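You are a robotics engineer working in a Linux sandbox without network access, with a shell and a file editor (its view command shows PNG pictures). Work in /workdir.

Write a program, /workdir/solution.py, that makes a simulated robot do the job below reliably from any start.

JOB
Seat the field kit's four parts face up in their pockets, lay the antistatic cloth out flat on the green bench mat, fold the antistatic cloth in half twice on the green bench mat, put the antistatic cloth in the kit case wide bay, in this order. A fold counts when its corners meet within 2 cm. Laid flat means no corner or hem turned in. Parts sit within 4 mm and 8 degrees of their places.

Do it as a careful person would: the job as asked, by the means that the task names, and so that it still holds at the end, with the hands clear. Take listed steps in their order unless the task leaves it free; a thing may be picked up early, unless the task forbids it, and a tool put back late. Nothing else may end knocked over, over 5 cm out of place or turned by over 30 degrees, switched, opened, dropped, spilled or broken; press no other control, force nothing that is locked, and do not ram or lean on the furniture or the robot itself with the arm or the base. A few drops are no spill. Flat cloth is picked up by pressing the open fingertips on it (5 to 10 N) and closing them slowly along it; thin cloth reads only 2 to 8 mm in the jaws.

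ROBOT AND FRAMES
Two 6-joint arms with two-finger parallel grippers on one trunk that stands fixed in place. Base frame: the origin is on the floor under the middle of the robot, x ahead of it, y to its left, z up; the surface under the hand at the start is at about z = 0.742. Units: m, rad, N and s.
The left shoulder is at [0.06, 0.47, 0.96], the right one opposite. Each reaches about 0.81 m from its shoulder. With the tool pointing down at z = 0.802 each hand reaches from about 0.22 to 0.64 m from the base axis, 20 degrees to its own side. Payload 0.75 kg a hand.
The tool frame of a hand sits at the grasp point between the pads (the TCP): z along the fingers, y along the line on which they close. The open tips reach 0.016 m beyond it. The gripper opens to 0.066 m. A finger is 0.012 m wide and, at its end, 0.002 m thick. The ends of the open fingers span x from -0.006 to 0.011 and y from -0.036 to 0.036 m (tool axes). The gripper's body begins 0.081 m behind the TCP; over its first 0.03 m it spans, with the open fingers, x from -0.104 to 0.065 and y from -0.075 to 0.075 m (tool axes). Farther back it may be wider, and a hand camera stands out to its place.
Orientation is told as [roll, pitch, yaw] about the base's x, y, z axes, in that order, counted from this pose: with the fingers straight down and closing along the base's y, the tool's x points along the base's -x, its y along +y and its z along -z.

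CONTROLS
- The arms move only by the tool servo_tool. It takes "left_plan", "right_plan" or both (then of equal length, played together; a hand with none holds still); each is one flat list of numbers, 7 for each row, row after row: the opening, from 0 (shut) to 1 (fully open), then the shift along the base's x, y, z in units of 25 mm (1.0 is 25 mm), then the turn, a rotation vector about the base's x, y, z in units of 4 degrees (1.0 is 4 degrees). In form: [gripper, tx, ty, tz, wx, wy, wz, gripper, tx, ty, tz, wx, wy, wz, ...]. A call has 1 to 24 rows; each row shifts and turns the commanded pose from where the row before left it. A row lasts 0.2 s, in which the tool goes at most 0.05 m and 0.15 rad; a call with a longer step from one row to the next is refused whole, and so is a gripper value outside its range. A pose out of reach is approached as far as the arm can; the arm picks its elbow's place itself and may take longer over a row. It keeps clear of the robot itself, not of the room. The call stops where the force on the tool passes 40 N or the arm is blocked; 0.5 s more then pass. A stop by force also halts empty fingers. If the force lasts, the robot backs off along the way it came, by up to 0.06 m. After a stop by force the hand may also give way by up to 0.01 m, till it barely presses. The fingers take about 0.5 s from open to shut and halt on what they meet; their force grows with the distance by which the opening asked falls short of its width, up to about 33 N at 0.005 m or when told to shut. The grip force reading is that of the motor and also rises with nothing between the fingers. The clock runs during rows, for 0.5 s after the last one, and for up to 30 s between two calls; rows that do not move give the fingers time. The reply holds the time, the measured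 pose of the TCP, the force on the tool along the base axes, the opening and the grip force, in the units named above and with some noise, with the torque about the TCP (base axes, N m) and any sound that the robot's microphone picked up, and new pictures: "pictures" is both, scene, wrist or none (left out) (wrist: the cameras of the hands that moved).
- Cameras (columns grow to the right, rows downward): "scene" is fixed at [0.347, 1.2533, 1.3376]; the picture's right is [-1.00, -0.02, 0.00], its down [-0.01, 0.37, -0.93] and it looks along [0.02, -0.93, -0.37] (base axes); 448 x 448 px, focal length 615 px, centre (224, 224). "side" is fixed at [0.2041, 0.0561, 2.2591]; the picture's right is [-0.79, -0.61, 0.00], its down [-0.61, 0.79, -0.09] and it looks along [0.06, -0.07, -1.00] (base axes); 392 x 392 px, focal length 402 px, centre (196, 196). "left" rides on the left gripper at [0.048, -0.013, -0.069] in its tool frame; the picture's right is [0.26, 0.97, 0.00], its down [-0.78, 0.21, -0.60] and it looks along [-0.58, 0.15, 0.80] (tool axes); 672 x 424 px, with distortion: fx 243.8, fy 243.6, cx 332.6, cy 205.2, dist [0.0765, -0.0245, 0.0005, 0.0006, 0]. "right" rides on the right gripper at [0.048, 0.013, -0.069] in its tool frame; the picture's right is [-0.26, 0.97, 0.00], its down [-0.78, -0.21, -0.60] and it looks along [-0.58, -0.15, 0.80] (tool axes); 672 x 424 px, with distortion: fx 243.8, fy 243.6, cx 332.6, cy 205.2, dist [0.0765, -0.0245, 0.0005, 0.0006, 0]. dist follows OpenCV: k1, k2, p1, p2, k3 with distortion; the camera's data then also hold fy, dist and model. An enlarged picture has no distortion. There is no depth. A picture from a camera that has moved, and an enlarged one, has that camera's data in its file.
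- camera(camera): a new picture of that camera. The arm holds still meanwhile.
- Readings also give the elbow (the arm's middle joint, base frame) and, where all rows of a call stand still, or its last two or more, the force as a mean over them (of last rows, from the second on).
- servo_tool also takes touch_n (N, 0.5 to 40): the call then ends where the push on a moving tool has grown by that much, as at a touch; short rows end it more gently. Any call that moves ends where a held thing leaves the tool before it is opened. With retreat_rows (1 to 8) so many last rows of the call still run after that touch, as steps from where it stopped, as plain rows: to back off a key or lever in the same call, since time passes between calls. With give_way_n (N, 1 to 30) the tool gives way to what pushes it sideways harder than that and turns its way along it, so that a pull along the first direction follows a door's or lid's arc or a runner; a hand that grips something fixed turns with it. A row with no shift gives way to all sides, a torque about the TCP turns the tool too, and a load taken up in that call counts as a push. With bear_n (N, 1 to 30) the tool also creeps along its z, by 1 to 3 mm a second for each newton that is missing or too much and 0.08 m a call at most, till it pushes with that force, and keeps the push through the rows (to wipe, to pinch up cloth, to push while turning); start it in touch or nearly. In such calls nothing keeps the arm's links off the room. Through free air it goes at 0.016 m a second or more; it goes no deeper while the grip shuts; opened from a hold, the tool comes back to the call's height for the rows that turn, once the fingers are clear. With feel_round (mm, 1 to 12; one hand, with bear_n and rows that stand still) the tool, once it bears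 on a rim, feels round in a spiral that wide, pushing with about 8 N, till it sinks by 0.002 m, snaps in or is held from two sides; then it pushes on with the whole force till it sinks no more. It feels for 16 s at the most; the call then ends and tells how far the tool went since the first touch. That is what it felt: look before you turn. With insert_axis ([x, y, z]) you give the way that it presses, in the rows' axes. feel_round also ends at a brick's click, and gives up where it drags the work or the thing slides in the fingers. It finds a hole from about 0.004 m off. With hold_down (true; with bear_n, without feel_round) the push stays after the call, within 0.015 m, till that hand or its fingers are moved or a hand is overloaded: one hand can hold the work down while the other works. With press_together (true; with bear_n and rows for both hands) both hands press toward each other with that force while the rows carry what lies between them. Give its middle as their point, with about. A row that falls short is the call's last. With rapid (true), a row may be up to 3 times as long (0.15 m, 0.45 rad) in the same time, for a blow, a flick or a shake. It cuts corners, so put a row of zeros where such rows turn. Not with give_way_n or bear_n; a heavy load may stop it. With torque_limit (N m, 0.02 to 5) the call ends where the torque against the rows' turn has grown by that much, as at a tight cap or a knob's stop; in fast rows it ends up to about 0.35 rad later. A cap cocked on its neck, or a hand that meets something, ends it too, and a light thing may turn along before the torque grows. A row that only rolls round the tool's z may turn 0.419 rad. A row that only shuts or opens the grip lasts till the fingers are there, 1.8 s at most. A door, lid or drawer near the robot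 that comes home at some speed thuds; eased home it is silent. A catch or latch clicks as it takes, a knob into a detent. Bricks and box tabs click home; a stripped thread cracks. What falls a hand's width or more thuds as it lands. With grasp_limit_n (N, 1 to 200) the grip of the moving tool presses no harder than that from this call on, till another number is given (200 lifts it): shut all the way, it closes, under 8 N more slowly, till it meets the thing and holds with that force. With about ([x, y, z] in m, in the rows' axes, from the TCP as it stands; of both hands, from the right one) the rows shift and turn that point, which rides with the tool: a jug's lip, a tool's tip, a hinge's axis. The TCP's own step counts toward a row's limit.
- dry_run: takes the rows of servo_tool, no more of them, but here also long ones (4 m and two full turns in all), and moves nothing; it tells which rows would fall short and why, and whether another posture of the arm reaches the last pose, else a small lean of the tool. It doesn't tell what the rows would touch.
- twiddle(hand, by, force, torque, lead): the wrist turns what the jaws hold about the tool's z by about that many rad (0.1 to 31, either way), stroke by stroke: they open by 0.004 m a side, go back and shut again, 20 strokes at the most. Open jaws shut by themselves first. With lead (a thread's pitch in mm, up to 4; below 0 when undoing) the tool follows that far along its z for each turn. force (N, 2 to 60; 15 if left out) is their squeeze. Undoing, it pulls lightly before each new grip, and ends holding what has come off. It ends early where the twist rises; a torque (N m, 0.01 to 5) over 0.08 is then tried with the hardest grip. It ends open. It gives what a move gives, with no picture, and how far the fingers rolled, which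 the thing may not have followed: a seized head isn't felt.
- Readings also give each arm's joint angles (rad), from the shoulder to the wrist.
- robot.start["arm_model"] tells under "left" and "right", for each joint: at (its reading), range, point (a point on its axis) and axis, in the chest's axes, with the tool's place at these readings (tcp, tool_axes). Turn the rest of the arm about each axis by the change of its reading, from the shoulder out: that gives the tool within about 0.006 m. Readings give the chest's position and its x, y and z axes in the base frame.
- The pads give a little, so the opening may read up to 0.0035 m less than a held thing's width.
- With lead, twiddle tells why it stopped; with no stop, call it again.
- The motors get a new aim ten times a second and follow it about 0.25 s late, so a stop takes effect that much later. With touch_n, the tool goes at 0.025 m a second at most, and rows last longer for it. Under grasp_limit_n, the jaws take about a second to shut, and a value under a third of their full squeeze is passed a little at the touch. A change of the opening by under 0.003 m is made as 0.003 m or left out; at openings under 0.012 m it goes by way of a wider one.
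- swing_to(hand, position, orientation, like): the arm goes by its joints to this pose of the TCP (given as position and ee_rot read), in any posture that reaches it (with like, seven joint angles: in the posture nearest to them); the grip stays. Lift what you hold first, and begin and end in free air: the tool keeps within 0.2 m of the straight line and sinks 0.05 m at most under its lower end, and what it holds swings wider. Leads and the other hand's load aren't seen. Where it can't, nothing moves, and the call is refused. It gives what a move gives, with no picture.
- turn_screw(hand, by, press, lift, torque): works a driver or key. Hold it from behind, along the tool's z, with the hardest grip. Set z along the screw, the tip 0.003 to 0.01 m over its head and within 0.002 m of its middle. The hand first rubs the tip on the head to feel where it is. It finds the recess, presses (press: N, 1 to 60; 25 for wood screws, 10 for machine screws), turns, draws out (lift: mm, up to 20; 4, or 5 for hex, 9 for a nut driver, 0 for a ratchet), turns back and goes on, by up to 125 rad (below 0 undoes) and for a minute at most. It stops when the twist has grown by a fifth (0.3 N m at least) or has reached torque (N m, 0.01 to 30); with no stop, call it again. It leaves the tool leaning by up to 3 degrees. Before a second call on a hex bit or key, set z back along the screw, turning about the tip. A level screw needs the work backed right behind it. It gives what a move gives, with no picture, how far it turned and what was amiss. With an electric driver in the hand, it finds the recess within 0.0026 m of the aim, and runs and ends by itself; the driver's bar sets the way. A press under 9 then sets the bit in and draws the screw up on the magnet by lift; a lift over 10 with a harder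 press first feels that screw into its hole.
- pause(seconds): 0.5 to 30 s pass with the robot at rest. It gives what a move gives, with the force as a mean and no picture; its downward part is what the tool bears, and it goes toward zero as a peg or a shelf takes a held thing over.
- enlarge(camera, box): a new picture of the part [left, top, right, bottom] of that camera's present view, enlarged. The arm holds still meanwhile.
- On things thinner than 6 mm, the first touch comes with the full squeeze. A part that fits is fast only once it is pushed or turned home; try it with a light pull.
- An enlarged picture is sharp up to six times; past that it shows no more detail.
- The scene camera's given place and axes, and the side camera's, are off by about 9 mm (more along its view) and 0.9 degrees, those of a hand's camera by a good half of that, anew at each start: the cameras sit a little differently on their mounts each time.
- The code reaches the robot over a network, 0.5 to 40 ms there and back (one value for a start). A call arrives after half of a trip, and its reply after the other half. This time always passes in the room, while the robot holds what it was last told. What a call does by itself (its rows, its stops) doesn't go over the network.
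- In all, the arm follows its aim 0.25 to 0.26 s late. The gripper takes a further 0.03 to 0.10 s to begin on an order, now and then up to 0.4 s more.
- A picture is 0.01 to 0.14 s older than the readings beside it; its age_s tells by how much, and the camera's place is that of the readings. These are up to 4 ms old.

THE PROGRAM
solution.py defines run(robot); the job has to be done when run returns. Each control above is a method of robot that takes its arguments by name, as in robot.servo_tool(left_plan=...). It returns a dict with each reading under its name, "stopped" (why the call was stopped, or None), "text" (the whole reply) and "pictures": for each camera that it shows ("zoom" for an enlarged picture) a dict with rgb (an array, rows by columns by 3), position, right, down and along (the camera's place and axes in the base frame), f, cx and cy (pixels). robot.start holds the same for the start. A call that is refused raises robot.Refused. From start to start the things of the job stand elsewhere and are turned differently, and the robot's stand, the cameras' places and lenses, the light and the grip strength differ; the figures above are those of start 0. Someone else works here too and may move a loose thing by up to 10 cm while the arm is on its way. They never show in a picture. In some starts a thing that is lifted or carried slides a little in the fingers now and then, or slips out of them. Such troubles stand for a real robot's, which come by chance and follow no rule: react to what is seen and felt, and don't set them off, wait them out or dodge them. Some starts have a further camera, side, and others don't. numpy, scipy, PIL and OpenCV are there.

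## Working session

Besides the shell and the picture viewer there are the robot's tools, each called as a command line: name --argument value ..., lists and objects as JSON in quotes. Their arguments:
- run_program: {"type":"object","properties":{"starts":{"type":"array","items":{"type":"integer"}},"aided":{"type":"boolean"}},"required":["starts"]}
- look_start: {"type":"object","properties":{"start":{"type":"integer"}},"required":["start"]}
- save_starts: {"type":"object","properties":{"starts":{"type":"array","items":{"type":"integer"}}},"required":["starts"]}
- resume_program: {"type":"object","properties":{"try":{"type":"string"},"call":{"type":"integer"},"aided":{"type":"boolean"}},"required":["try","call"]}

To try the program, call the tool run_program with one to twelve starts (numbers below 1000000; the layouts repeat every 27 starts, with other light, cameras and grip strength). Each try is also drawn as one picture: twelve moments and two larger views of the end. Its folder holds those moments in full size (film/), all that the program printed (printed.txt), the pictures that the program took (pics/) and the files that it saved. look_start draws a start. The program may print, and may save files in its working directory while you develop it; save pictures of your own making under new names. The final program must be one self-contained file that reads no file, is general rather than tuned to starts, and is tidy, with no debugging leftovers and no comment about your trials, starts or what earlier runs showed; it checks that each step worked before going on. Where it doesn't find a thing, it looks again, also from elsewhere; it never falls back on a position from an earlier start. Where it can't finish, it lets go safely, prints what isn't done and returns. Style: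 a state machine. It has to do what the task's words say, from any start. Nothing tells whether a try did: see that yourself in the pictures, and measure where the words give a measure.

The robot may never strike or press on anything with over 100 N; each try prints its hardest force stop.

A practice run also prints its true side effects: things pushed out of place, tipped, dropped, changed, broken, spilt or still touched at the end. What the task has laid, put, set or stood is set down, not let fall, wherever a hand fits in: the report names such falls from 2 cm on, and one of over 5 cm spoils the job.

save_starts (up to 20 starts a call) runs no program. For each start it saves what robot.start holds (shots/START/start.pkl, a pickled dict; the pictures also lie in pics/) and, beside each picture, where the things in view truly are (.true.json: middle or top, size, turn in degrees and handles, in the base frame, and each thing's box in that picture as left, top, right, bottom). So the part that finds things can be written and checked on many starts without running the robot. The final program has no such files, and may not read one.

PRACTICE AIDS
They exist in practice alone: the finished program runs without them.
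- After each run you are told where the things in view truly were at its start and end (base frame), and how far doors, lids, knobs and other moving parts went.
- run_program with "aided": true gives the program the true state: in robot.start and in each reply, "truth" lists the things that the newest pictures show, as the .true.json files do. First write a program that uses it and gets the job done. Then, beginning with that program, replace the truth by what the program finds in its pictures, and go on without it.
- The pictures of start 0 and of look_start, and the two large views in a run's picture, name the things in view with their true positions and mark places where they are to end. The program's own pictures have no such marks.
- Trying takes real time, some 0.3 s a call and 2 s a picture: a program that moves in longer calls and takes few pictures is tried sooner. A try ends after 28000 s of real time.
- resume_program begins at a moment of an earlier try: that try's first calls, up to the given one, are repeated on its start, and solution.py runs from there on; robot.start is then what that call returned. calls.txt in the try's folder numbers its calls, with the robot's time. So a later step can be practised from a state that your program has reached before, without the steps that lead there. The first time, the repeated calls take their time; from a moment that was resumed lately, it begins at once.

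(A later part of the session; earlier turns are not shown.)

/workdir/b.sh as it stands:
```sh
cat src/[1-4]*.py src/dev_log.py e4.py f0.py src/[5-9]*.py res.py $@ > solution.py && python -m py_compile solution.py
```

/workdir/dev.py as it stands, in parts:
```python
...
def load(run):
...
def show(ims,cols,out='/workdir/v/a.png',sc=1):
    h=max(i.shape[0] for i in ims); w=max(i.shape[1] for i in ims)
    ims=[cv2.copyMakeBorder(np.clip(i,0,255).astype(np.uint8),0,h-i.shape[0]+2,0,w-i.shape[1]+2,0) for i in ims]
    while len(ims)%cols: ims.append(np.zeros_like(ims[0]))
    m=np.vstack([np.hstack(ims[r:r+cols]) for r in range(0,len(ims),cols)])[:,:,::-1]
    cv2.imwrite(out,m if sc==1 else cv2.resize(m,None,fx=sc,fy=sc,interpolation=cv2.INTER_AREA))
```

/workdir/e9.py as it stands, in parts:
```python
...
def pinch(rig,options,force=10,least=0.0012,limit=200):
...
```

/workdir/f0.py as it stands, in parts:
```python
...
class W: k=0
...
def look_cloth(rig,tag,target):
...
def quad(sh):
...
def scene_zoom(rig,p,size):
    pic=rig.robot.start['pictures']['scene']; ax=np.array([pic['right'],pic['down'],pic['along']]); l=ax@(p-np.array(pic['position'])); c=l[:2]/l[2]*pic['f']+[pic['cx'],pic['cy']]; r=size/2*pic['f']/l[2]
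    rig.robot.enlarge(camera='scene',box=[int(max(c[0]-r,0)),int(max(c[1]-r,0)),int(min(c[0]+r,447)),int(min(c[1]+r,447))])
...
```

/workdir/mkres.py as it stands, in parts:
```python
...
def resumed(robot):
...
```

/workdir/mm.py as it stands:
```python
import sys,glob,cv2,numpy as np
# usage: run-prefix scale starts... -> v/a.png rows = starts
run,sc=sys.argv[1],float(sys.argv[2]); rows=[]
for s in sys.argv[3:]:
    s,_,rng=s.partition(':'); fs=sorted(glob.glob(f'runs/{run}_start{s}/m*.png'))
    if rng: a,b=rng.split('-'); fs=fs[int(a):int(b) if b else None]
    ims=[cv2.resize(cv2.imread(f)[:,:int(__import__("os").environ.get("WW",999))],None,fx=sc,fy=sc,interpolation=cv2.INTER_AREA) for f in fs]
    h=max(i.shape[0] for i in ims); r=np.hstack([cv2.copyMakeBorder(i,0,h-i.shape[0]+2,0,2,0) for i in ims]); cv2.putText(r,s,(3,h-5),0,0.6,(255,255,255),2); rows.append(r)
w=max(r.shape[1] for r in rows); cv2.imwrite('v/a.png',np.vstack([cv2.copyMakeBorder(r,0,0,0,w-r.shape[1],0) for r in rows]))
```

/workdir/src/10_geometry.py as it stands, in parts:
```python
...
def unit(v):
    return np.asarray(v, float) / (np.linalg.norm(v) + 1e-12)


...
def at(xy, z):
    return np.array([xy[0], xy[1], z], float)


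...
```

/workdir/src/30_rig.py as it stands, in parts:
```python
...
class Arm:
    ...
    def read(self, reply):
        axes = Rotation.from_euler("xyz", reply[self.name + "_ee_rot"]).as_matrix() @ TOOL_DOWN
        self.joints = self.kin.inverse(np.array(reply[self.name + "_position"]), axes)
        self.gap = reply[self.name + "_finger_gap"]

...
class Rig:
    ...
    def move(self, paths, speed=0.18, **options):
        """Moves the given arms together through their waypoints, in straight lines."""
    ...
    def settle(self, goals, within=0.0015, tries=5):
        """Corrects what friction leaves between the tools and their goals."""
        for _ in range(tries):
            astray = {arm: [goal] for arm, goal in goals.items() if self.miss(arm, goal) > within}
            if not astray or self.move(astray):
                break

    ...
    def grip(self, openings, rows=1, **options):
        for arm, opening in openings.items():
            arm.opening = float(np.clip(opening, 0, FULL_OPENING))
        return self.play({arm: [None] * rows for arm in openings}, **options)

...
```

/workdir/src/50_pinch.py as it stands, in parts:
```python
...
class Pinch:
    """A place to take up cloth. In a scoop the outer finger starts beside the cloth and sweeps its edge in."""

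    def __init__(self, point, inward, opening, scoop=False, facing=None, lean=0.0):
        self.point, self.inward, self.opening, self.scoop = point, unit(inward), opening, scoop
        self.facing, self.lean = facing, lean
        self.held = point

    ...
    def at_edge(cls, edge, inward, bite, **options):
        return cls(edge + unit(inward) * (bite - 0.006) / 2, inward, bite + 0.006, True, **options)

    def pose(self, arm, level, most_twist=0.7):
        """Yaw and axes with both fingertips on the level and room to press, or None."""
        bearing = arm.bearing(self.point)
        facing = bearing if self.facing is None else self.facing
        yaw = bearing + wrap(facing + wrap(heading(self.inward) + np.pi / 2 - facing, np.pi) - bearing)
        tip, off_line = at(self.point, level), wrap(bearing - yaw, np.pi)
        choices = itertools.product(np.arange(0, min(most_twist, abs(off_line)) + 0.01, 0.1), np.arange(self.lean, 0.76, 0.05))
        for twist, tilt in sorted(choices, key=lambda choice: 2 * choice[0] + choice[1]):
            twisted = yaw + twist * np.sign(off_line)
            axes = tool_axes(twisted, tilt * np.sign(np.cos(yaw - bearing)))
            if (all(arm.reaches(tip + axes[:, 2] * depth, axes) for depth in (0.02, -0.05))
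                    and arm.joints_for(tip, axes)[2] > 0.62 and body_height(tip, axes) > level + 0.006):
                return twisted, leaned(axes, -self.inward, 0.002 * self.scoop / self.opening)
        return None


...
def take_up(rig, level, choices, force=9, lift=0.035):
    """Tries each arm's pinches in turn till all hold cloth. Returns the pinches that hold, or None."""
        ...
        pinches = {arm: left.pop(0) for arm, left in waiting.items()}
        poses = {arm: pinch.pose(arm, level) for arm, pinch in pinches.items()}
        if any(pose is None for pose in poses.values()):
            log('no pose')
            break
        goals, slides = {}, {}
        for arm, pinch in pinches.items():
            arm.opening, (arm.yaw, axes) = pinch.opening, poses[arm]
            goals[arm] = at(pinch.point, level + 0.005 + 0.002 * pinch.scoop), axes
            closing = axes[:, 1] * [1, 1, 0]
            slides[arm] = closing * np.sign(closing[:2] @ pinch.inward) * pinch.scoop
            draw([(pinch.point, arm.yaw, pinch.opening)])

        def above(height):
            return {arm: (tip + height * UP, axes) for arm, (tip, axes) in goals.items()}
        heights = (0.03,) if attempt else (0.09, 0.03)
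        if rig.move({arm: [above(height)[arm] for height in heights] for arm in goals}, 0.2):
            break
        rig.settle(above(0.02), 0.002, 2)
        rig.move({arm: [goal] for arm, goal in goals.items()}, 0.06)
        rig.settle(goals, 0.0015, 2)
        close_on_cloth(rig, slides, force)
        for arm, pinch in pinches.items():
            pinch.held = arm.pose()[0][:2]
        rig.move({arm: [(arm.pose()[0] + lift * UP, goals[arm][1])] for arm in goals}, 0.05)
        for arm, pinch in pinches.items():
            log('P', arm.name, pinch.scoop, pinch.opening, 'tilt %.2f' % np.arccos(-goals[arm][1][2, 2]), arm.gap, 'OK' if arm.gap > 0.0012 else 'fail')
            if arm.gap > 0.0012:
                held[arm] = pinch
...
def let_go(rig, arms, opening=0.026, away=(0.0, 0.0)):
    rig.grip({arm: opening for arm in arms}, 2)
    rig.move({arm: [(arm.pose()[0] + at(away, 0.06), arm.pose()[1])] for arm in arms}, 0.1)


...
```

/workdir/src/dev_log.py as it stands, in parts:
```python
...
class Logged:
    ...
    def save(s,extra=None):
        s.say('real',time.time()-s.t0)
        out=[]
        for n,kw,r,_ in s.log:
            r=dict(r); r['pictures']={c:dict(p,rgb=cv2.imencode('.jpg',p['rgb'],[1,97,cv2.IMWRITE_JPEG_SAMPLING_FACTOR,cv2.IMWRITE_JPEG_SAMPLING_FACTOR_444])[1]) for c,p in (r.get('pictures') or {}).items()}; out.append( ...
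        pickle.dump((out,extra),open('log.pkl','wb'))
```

View /workdir/v/a.png

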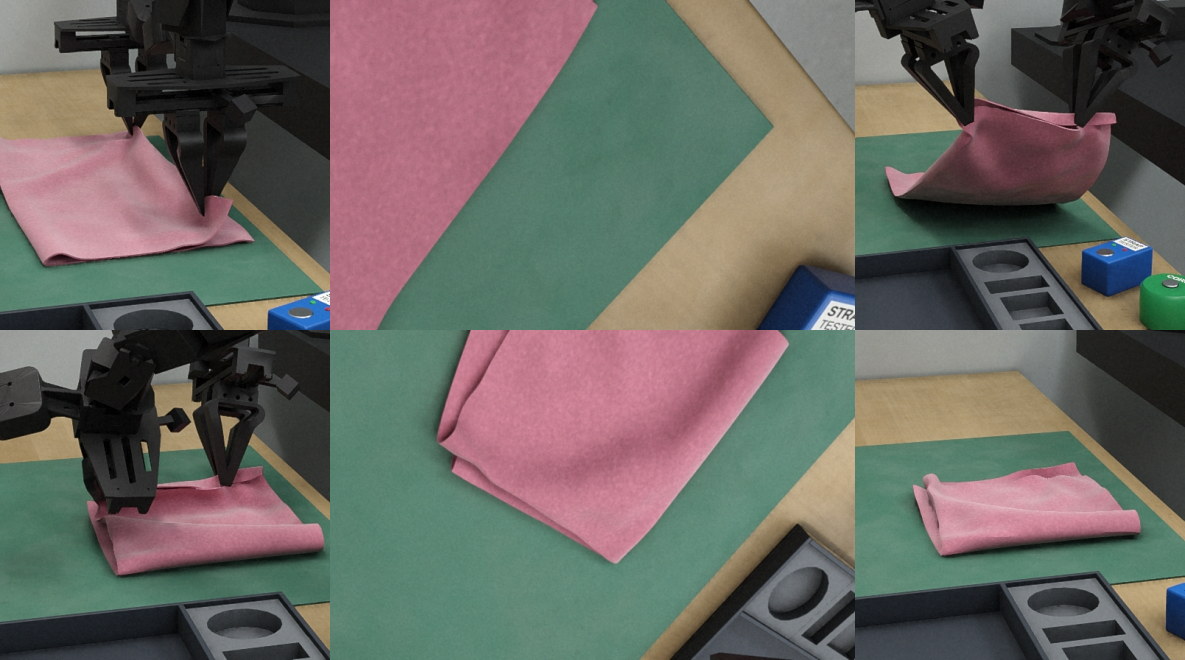

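```bash
cd /workdir && cat > /tmp/k.py <<'E'
from dev import *
import sys
L_,rig,V,extra=load('026_start4')
for i,(n,kw,r) in enumerate(L_):
    if n=='servo_tool':
        for a in rig.arms: a.read(r)
        if 'bear_n' in kw:
            print(i,*['%s %s g%.1f cmd%s f%s'%(a.name[0],((a.pose()[0]-[0,0,0.742])*1e3).round(1),a.gap*1e3,(np.array(kw[a.name+'_plan']).reshape(-1,7)[:,1:3].sum(0)*25).round(0),np.round(r[a.name+'_force'])) for a in rig.arms if a.name+'_plan' in kw])
ims=[cv2.imread('runs/026_start4/m0%d.png'%k)[:,:380,::-1] for k in(2,4)]+[cv2.resize(V[k].rgb,None,fx=0.7,fy=0.7) for k in (27,28)]
show(ims,4,sc=0.7)
E
python - < /tmp/k.py
```

```text
14 l [298.9  45.8   0.6] g34.7 cmd[0. 0.] f[-6. 12. 16.] r [ 315.3 -199.7    0.9] g33.7 cmd[0. 0.] f[-0. -0.  9.]
15 l [300.6  44.6   0.6] g34.7 cmd[8. 1.] f[-11.  16.  12.] r [ 315.8 -199.7    0.7] g34.7 cmd[8. 1.] f[-14. -10.  21.]
16 l [300.8  43.2   0.3] g25.8 cmd[3. 1.] f[-12.  13.  11.] r [ 322.4 -200.3    1.6] g25.2 cmd[4. 0.] f[-7. -6.  3.]
17 l [306.7  42.1   0.3] g17.3 cmd[6. 2.] f[-11.  13.  12.] r [ 325.6 -200.4    0.3] g16.3 cmd[2. 1.] f[-12. -12.  22.]
18 l [311.4  42.5   0.7] g7.5 cmd[5. 3.] f[-8.  5. 13.] r [ 329.4 -199.4    0.8] g12.2 cmd[3. 1.] f[-6. -6.  6.]
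19 l [311.7  42.1   0.8] g2.7 cmd[4. 3.] f[-9.  5. 12.] r [ 330.8 -198.8    0.5] g4.1 cmd[3. 1.] f[-13. -14.  22.]
51 r [331.7  15.9   2. ] g42.2 cmd[0. 0.] f[ -7. -15.  12.]
52 r [332.   15.9   2.3] g41.5 cmd[ 0. -8.] f[ 3. 13.  7.]
53 r [332.7  13.3   2.4] g33.3 cmd[-0. -4.] f[ 0. 10. 12.]
54 r [333.4   9.5   2.7] g24.5 cmd[-0. -5.] f[ 3. 12. 10.]
55 r [334.4   7.3   2.8] g16.3 cmd[-1. -6.] f[ 4. 13.  9.]
56 r [334.    2.4   2.9] g8.2 cmd[-1. -7.] f[ 5. 18.  9.]
57 r [333.   -0.3   3. ] g3.4 cmd[-1. -6.] f[ 5. 18. 10.]
66 l [438.3  16.1   1.5] g40.5 cmd[0. 0.] f[-12.  13.  13.]
67 l [440.3  11.6   1.8] g40.5 cmd[ 0. -8.] f[-14.  18.  10.]
68 l [440.9   8.3   1.5] g32.0 cmd[-1. -1.] f[-10.  13.  10.]
69 l [441.2   6.3   1.9] g24.5 cmd[-1. -1.] f[-6.  6. 11.]
70 l [444.8   8.2   2.2] g14.3 cmd[-2. -3.] f[1. 0. 2.]
71 l [444.5   3.7   2.7] g7.5 cmd[-4. -7.] f[-12.  16.   6.]
72 l [447.4  -2.6   2.5] g2.7 cmd[-4. -7.] f[-12.  19.  12.]
```

View /workdir/v/a.png

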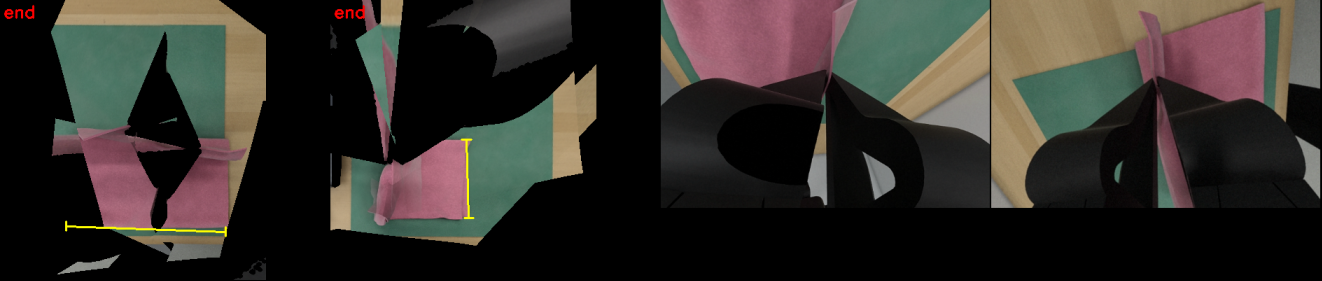

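```bash
cd /workdir
WW=480 python mm.py 011 0.36 1 10 0 2 4
```

```text
(no output)
```

View /workdir/v/a.png

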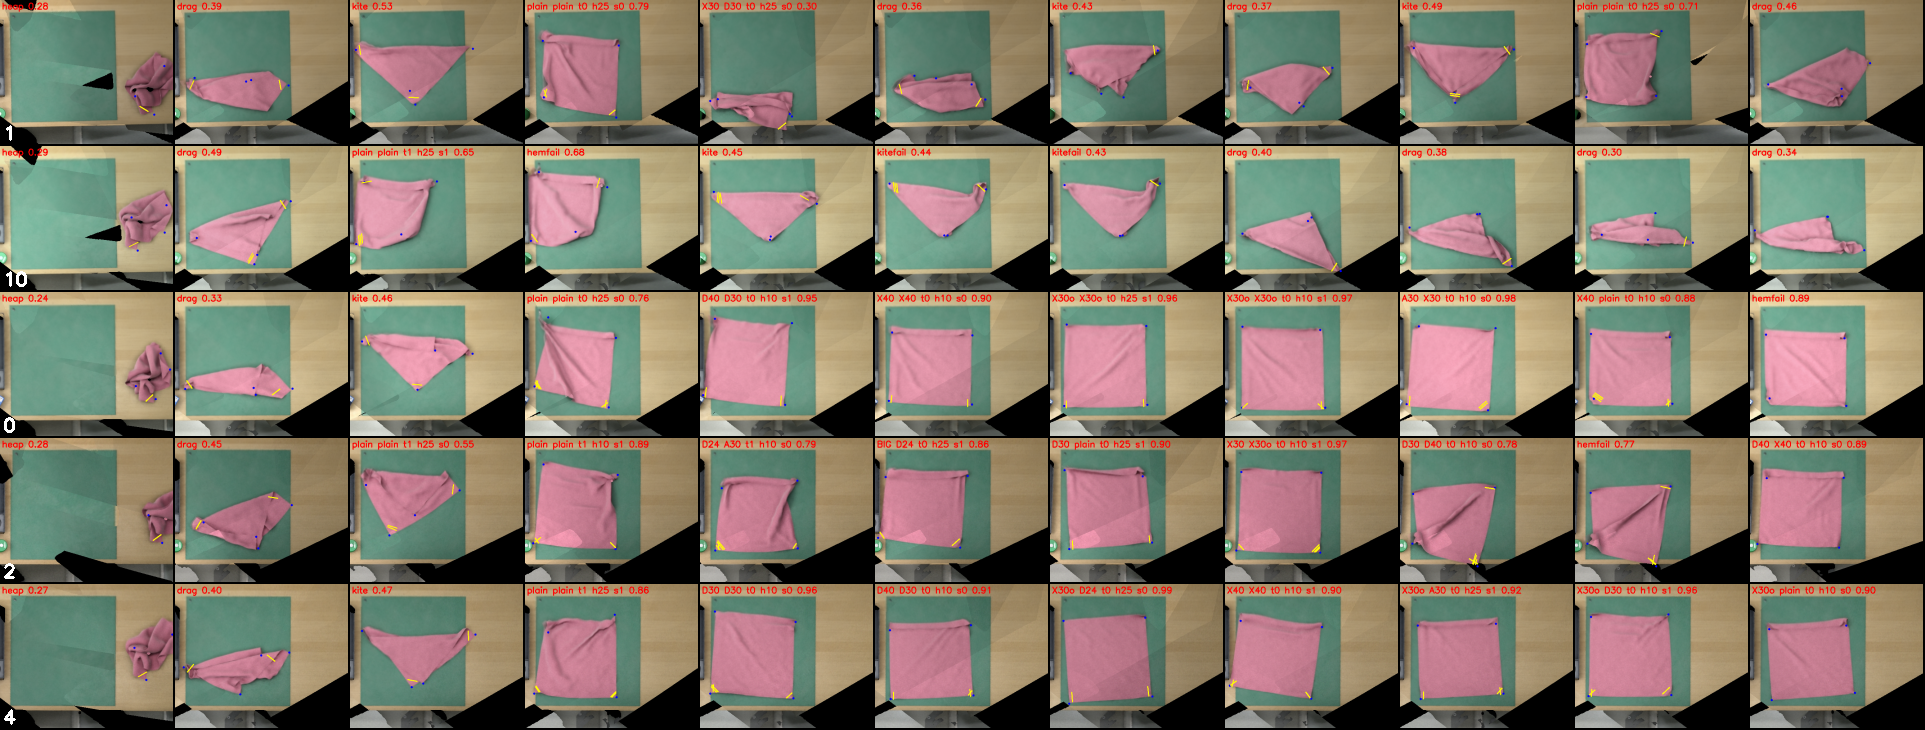

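```bash
cd /workdir && python - <<'E'
s=open('src/50_pinch.py').read()
s=s.replace("facing=None, lean=0.0):\n        self.point","facing=None, lean=0.0, rise=0.002):\n        self.rise = rise * scoop\n        self.point")
s=s.replace("0.002 * self.scoop / self.opening","self.rise / self.opening").replace("0.002 * pinch.scoop","pinch.rise")
s=s.replace("rig.settle(goals, 0.0015, 2)","rig.settle(goals, 0.0015, 4)")
open('src/50_pinch.py','w').write(s)
E
cat > f3m.py <<'E'
WHICH=0
def edge_at(sh,p):
    i=np.argmin(np.linalg.norm(sh.c-p,axis=1)); n=len(sh.c); t=unit(sh.c[(i+6)%n]-sh.c[i-6]); return sh.c[(i+np.arange(-1,2))%n].mean(0),np.array([-t[1],t[0]])
def run(robot):
    global log
    robot=Logged(robot); log=robot.say; rig=resumed(robot); L,R=rig.arms
    try:
        for k,(kind,pos,bite,rise,force) in enumerate([('n',0.04,20,2,9),('s',0.14,28,4,9),('n',0.10,28,0.5,9),('s',0.08,28,2,5),('s',0.2,28,2,15),('n',0.04,15,2,9),('s',0.11,20,4,12),('n',0.07,36,3,9)]):
            sh=look_cloth(rig,'k%d'%k,W.mat.centre+[-0.05,0]); nl,nr,fr,fl=quad(sh); u=unit(nl-nr); v=np.array([u[1],-u[0]]); corner={L:nl,R:nr}
            ch={a:[Pinch.at_edge(*edge_at(sh,corner[a]+(v*pos if kind=='s' else -a.side*u*pos)),bite/1000,rise=rise/1000)] for a in rig.arms}
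            held=take_up(rig,W.z,ch,force,0.028); print(k,kind,bite,rise,force,bool(held),L.gap,R.gap)
            if held:
                rig.grip({L:0,R:0},1,pictures='wrist')
                rig.move({a:[(at(a.pose()[0],W.z+0.012),a.pose()[1])] for a in rig.arms},0.05); let_go(rig,rig.arms,0.03)
        look_cloth(rig,'end',W.mat.centre+[-0.05,0]); scene_zoom(rig,at(W.mat.centre+[-0.05,0.05],W.z),0.45)
    finally: robot.save({a.name:(a.offsets,a.mount,a.gains) for a in rig.arms})
E
sh b.sh f2.py f3m.py
```

```text
(no output)
```

resume_program --try "011_start0" --call 215 --aided true

```text
start 0: the program ran to its end; ended at 509 s after 188 calls; force stops 2, the hardest at 40 N; side effects: none; picture: runs/027_start0/film.png
truly, at the start (base frame, m): strap tester middle [0.325, 0.189, 0.757], turned -122.0 degrees; earthing block middle [0.408, 0.454, 0.759], turned 27.0 degrees; fuse pack middle [0.279, 0.435, 0.757], turned 113.0 degrees; cord reel middle [0.311, 0.295, 0.756], turned -133.0 degrees; antistatic cloth middle [0.436, -0.445, 0.758], its own corners [[0.333, -0.471, 0.741], [0.387, -0.389, 0.741], [0.523, -0.493, 0.741], [0.456, -0.532, 0.767]], 24% lying open; green bench mat top [0.5, -0.09, 0.742], turned -90.0 degrees; kit case wide bay top [0.565, 0.272, 0.744], turned -90.0 degrees; kit case middle [0.528, 0.272, 0.753], turned -180.0 degrees
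truly, at the end (base frame, m): strap tester middle [0.315, 0.194, 0.757], turned -125.0 degrees; earthing block middle [0.408, 0.454, 0.759], turned 27.0 degrees; fuse pack middle [0.279, 0.435, 0.757], turned 113.0 degrees; cord reel middle [0.311, 0.295, 0.756], turned -133.0 degrees; antistatic cloth middle [0.465, -0.065, 0.747], its own corners [[0.617, 0.108, 0.756], [0.604, -0.223, 0.753], [0.29, -0.22, 0.747], [0.362, 0.098, 0.743]], 83% lying open; green bench mat top [0.5, -0.09, 0.742], turned -90.0 degrees; kit case wide bay top [0.565, 0.272, 0.744], turned -90.0 degrees
0 n 20 2 9 True 0.0017 0.002
1 s 28 4 9 False 0.0261 0.0261
2 n 28 0.5 9 False 0.0261 0.0261
3 s 28 2 5 True 0.0023 0.002
4 s 28 2 15 True 0.0026 0.002
5 n 15 2 9 True 0.002 0.002
6 s 20 4 12 False 0.0255 0.0261
7 n 36 3 9 False 0.0264 0.0255
```

```bash
cd /workdir && grep -E " P |STOP" runs/027_start0/log.txt | cut -c1-150; WW=380 python mm.py 027 0.45 0; cp v/a.png v/b.png; python - <<'E'
from dev import *
L_,rig,V,extra=load('027_start0'); ims=[]
for i,(n,kw,r) in enumerate(L_):
    if n=='servo_tool' and r['pictures']:
        ims+=[p['rgb'][0:260,190:490] for p in r['pictures'].values()]
show(ims,8,sc=0.65)
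a=cv2.imread('v/a.png'); b=cv2.imread('v/b.png'); w=max(a.shape[1],b.shape[1]); cv2.imwrite('v/a.png',np.vstack([cv2.copyMakeBorder(x,0,0,0,w-x.shape[1],0) for x in(a,b)]))
E
```

```text
18 t327 STOP stopped in row 2 (right hand): the held thing left the tool; the commanded pose is now the measured one
21 t331 P left True 0.026 tilt 0.08 0.0017 OK
21 t331 P right True 0.026 tilt 0.08 0.002 OK
44 t354 STOP stopped in row 2 (left hand): the held thing left the tool; the commanded pose is now the measured one
48 t359 P left True 0.034 tilt 0.12 0.0 fail
48 t359 P right True 0.034 tilt 0.12 0.0009 fail
58 t370 STOP stopped in row 9 (left hand): the force on the tool passed its limit at 40 N (the readings are from after the stop) (hand on the other ar
79 t392 P left True 0.034 tilt 0.06 0.0023 OK
79 t392 P right True 0.034 tilt 0.06 0.002 OK
101 t415 STOP stopped in row 2 (left hand): the held thing left the tool; the commanded pose is now the measured one
106 t421 P left True 0.034 tilt 0.08 0.0026 OK
106 t421 P right True 0.034 tilt 0.06 0.002 OK
129 t444 STOP stopped in row 2 (left hand): the held thing left the tool; the commanded pose is now the measured one
132 t448 P left True 0.021 tilt 0.10 0.002 OK
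132 t448 P right True 0.021 tilt 0.10 0.002 OK
156 t474 STOP stopped in row 3 (right hand): the held thing left the tool; the commanded pose is now the measured one
156 t474 P left True 0.026 tilt 0.15 0.0026 OK
156 t474 P right True 0.026 tilt 0.15 0.0 fail
167 t486 STOP stopped in row 2 (left hand): the arm was blocked (hand on the other arm); the commanded pose is now the measured one
169 t488 STOP stopped in row 2 (left hand): the force on the tool passed its limit at 40 N (the readings are from after the stop) (hand on the other a
171 t492 STOP stopped in row 2 (left hand): the held thing left the tool; the commanded pose is now the measured one
174 t495 STOP stopped in row 2 (left hand): the held thing left the tool; the commanded pose is now the measured one
175 t497 STOP stopped in row 2 (right hand): the held thing left the tool; the commanded pose is now the measured one
178 t501 STOP stopped in row 3 (right hand): the held thing left the tool; the commanded pose is now the measured one
178 t501 P left True 0.042 tilt 0.07 0.0023 OK
178 t501 P right True 0.042 tilt 0.07 0.0006 fail
```

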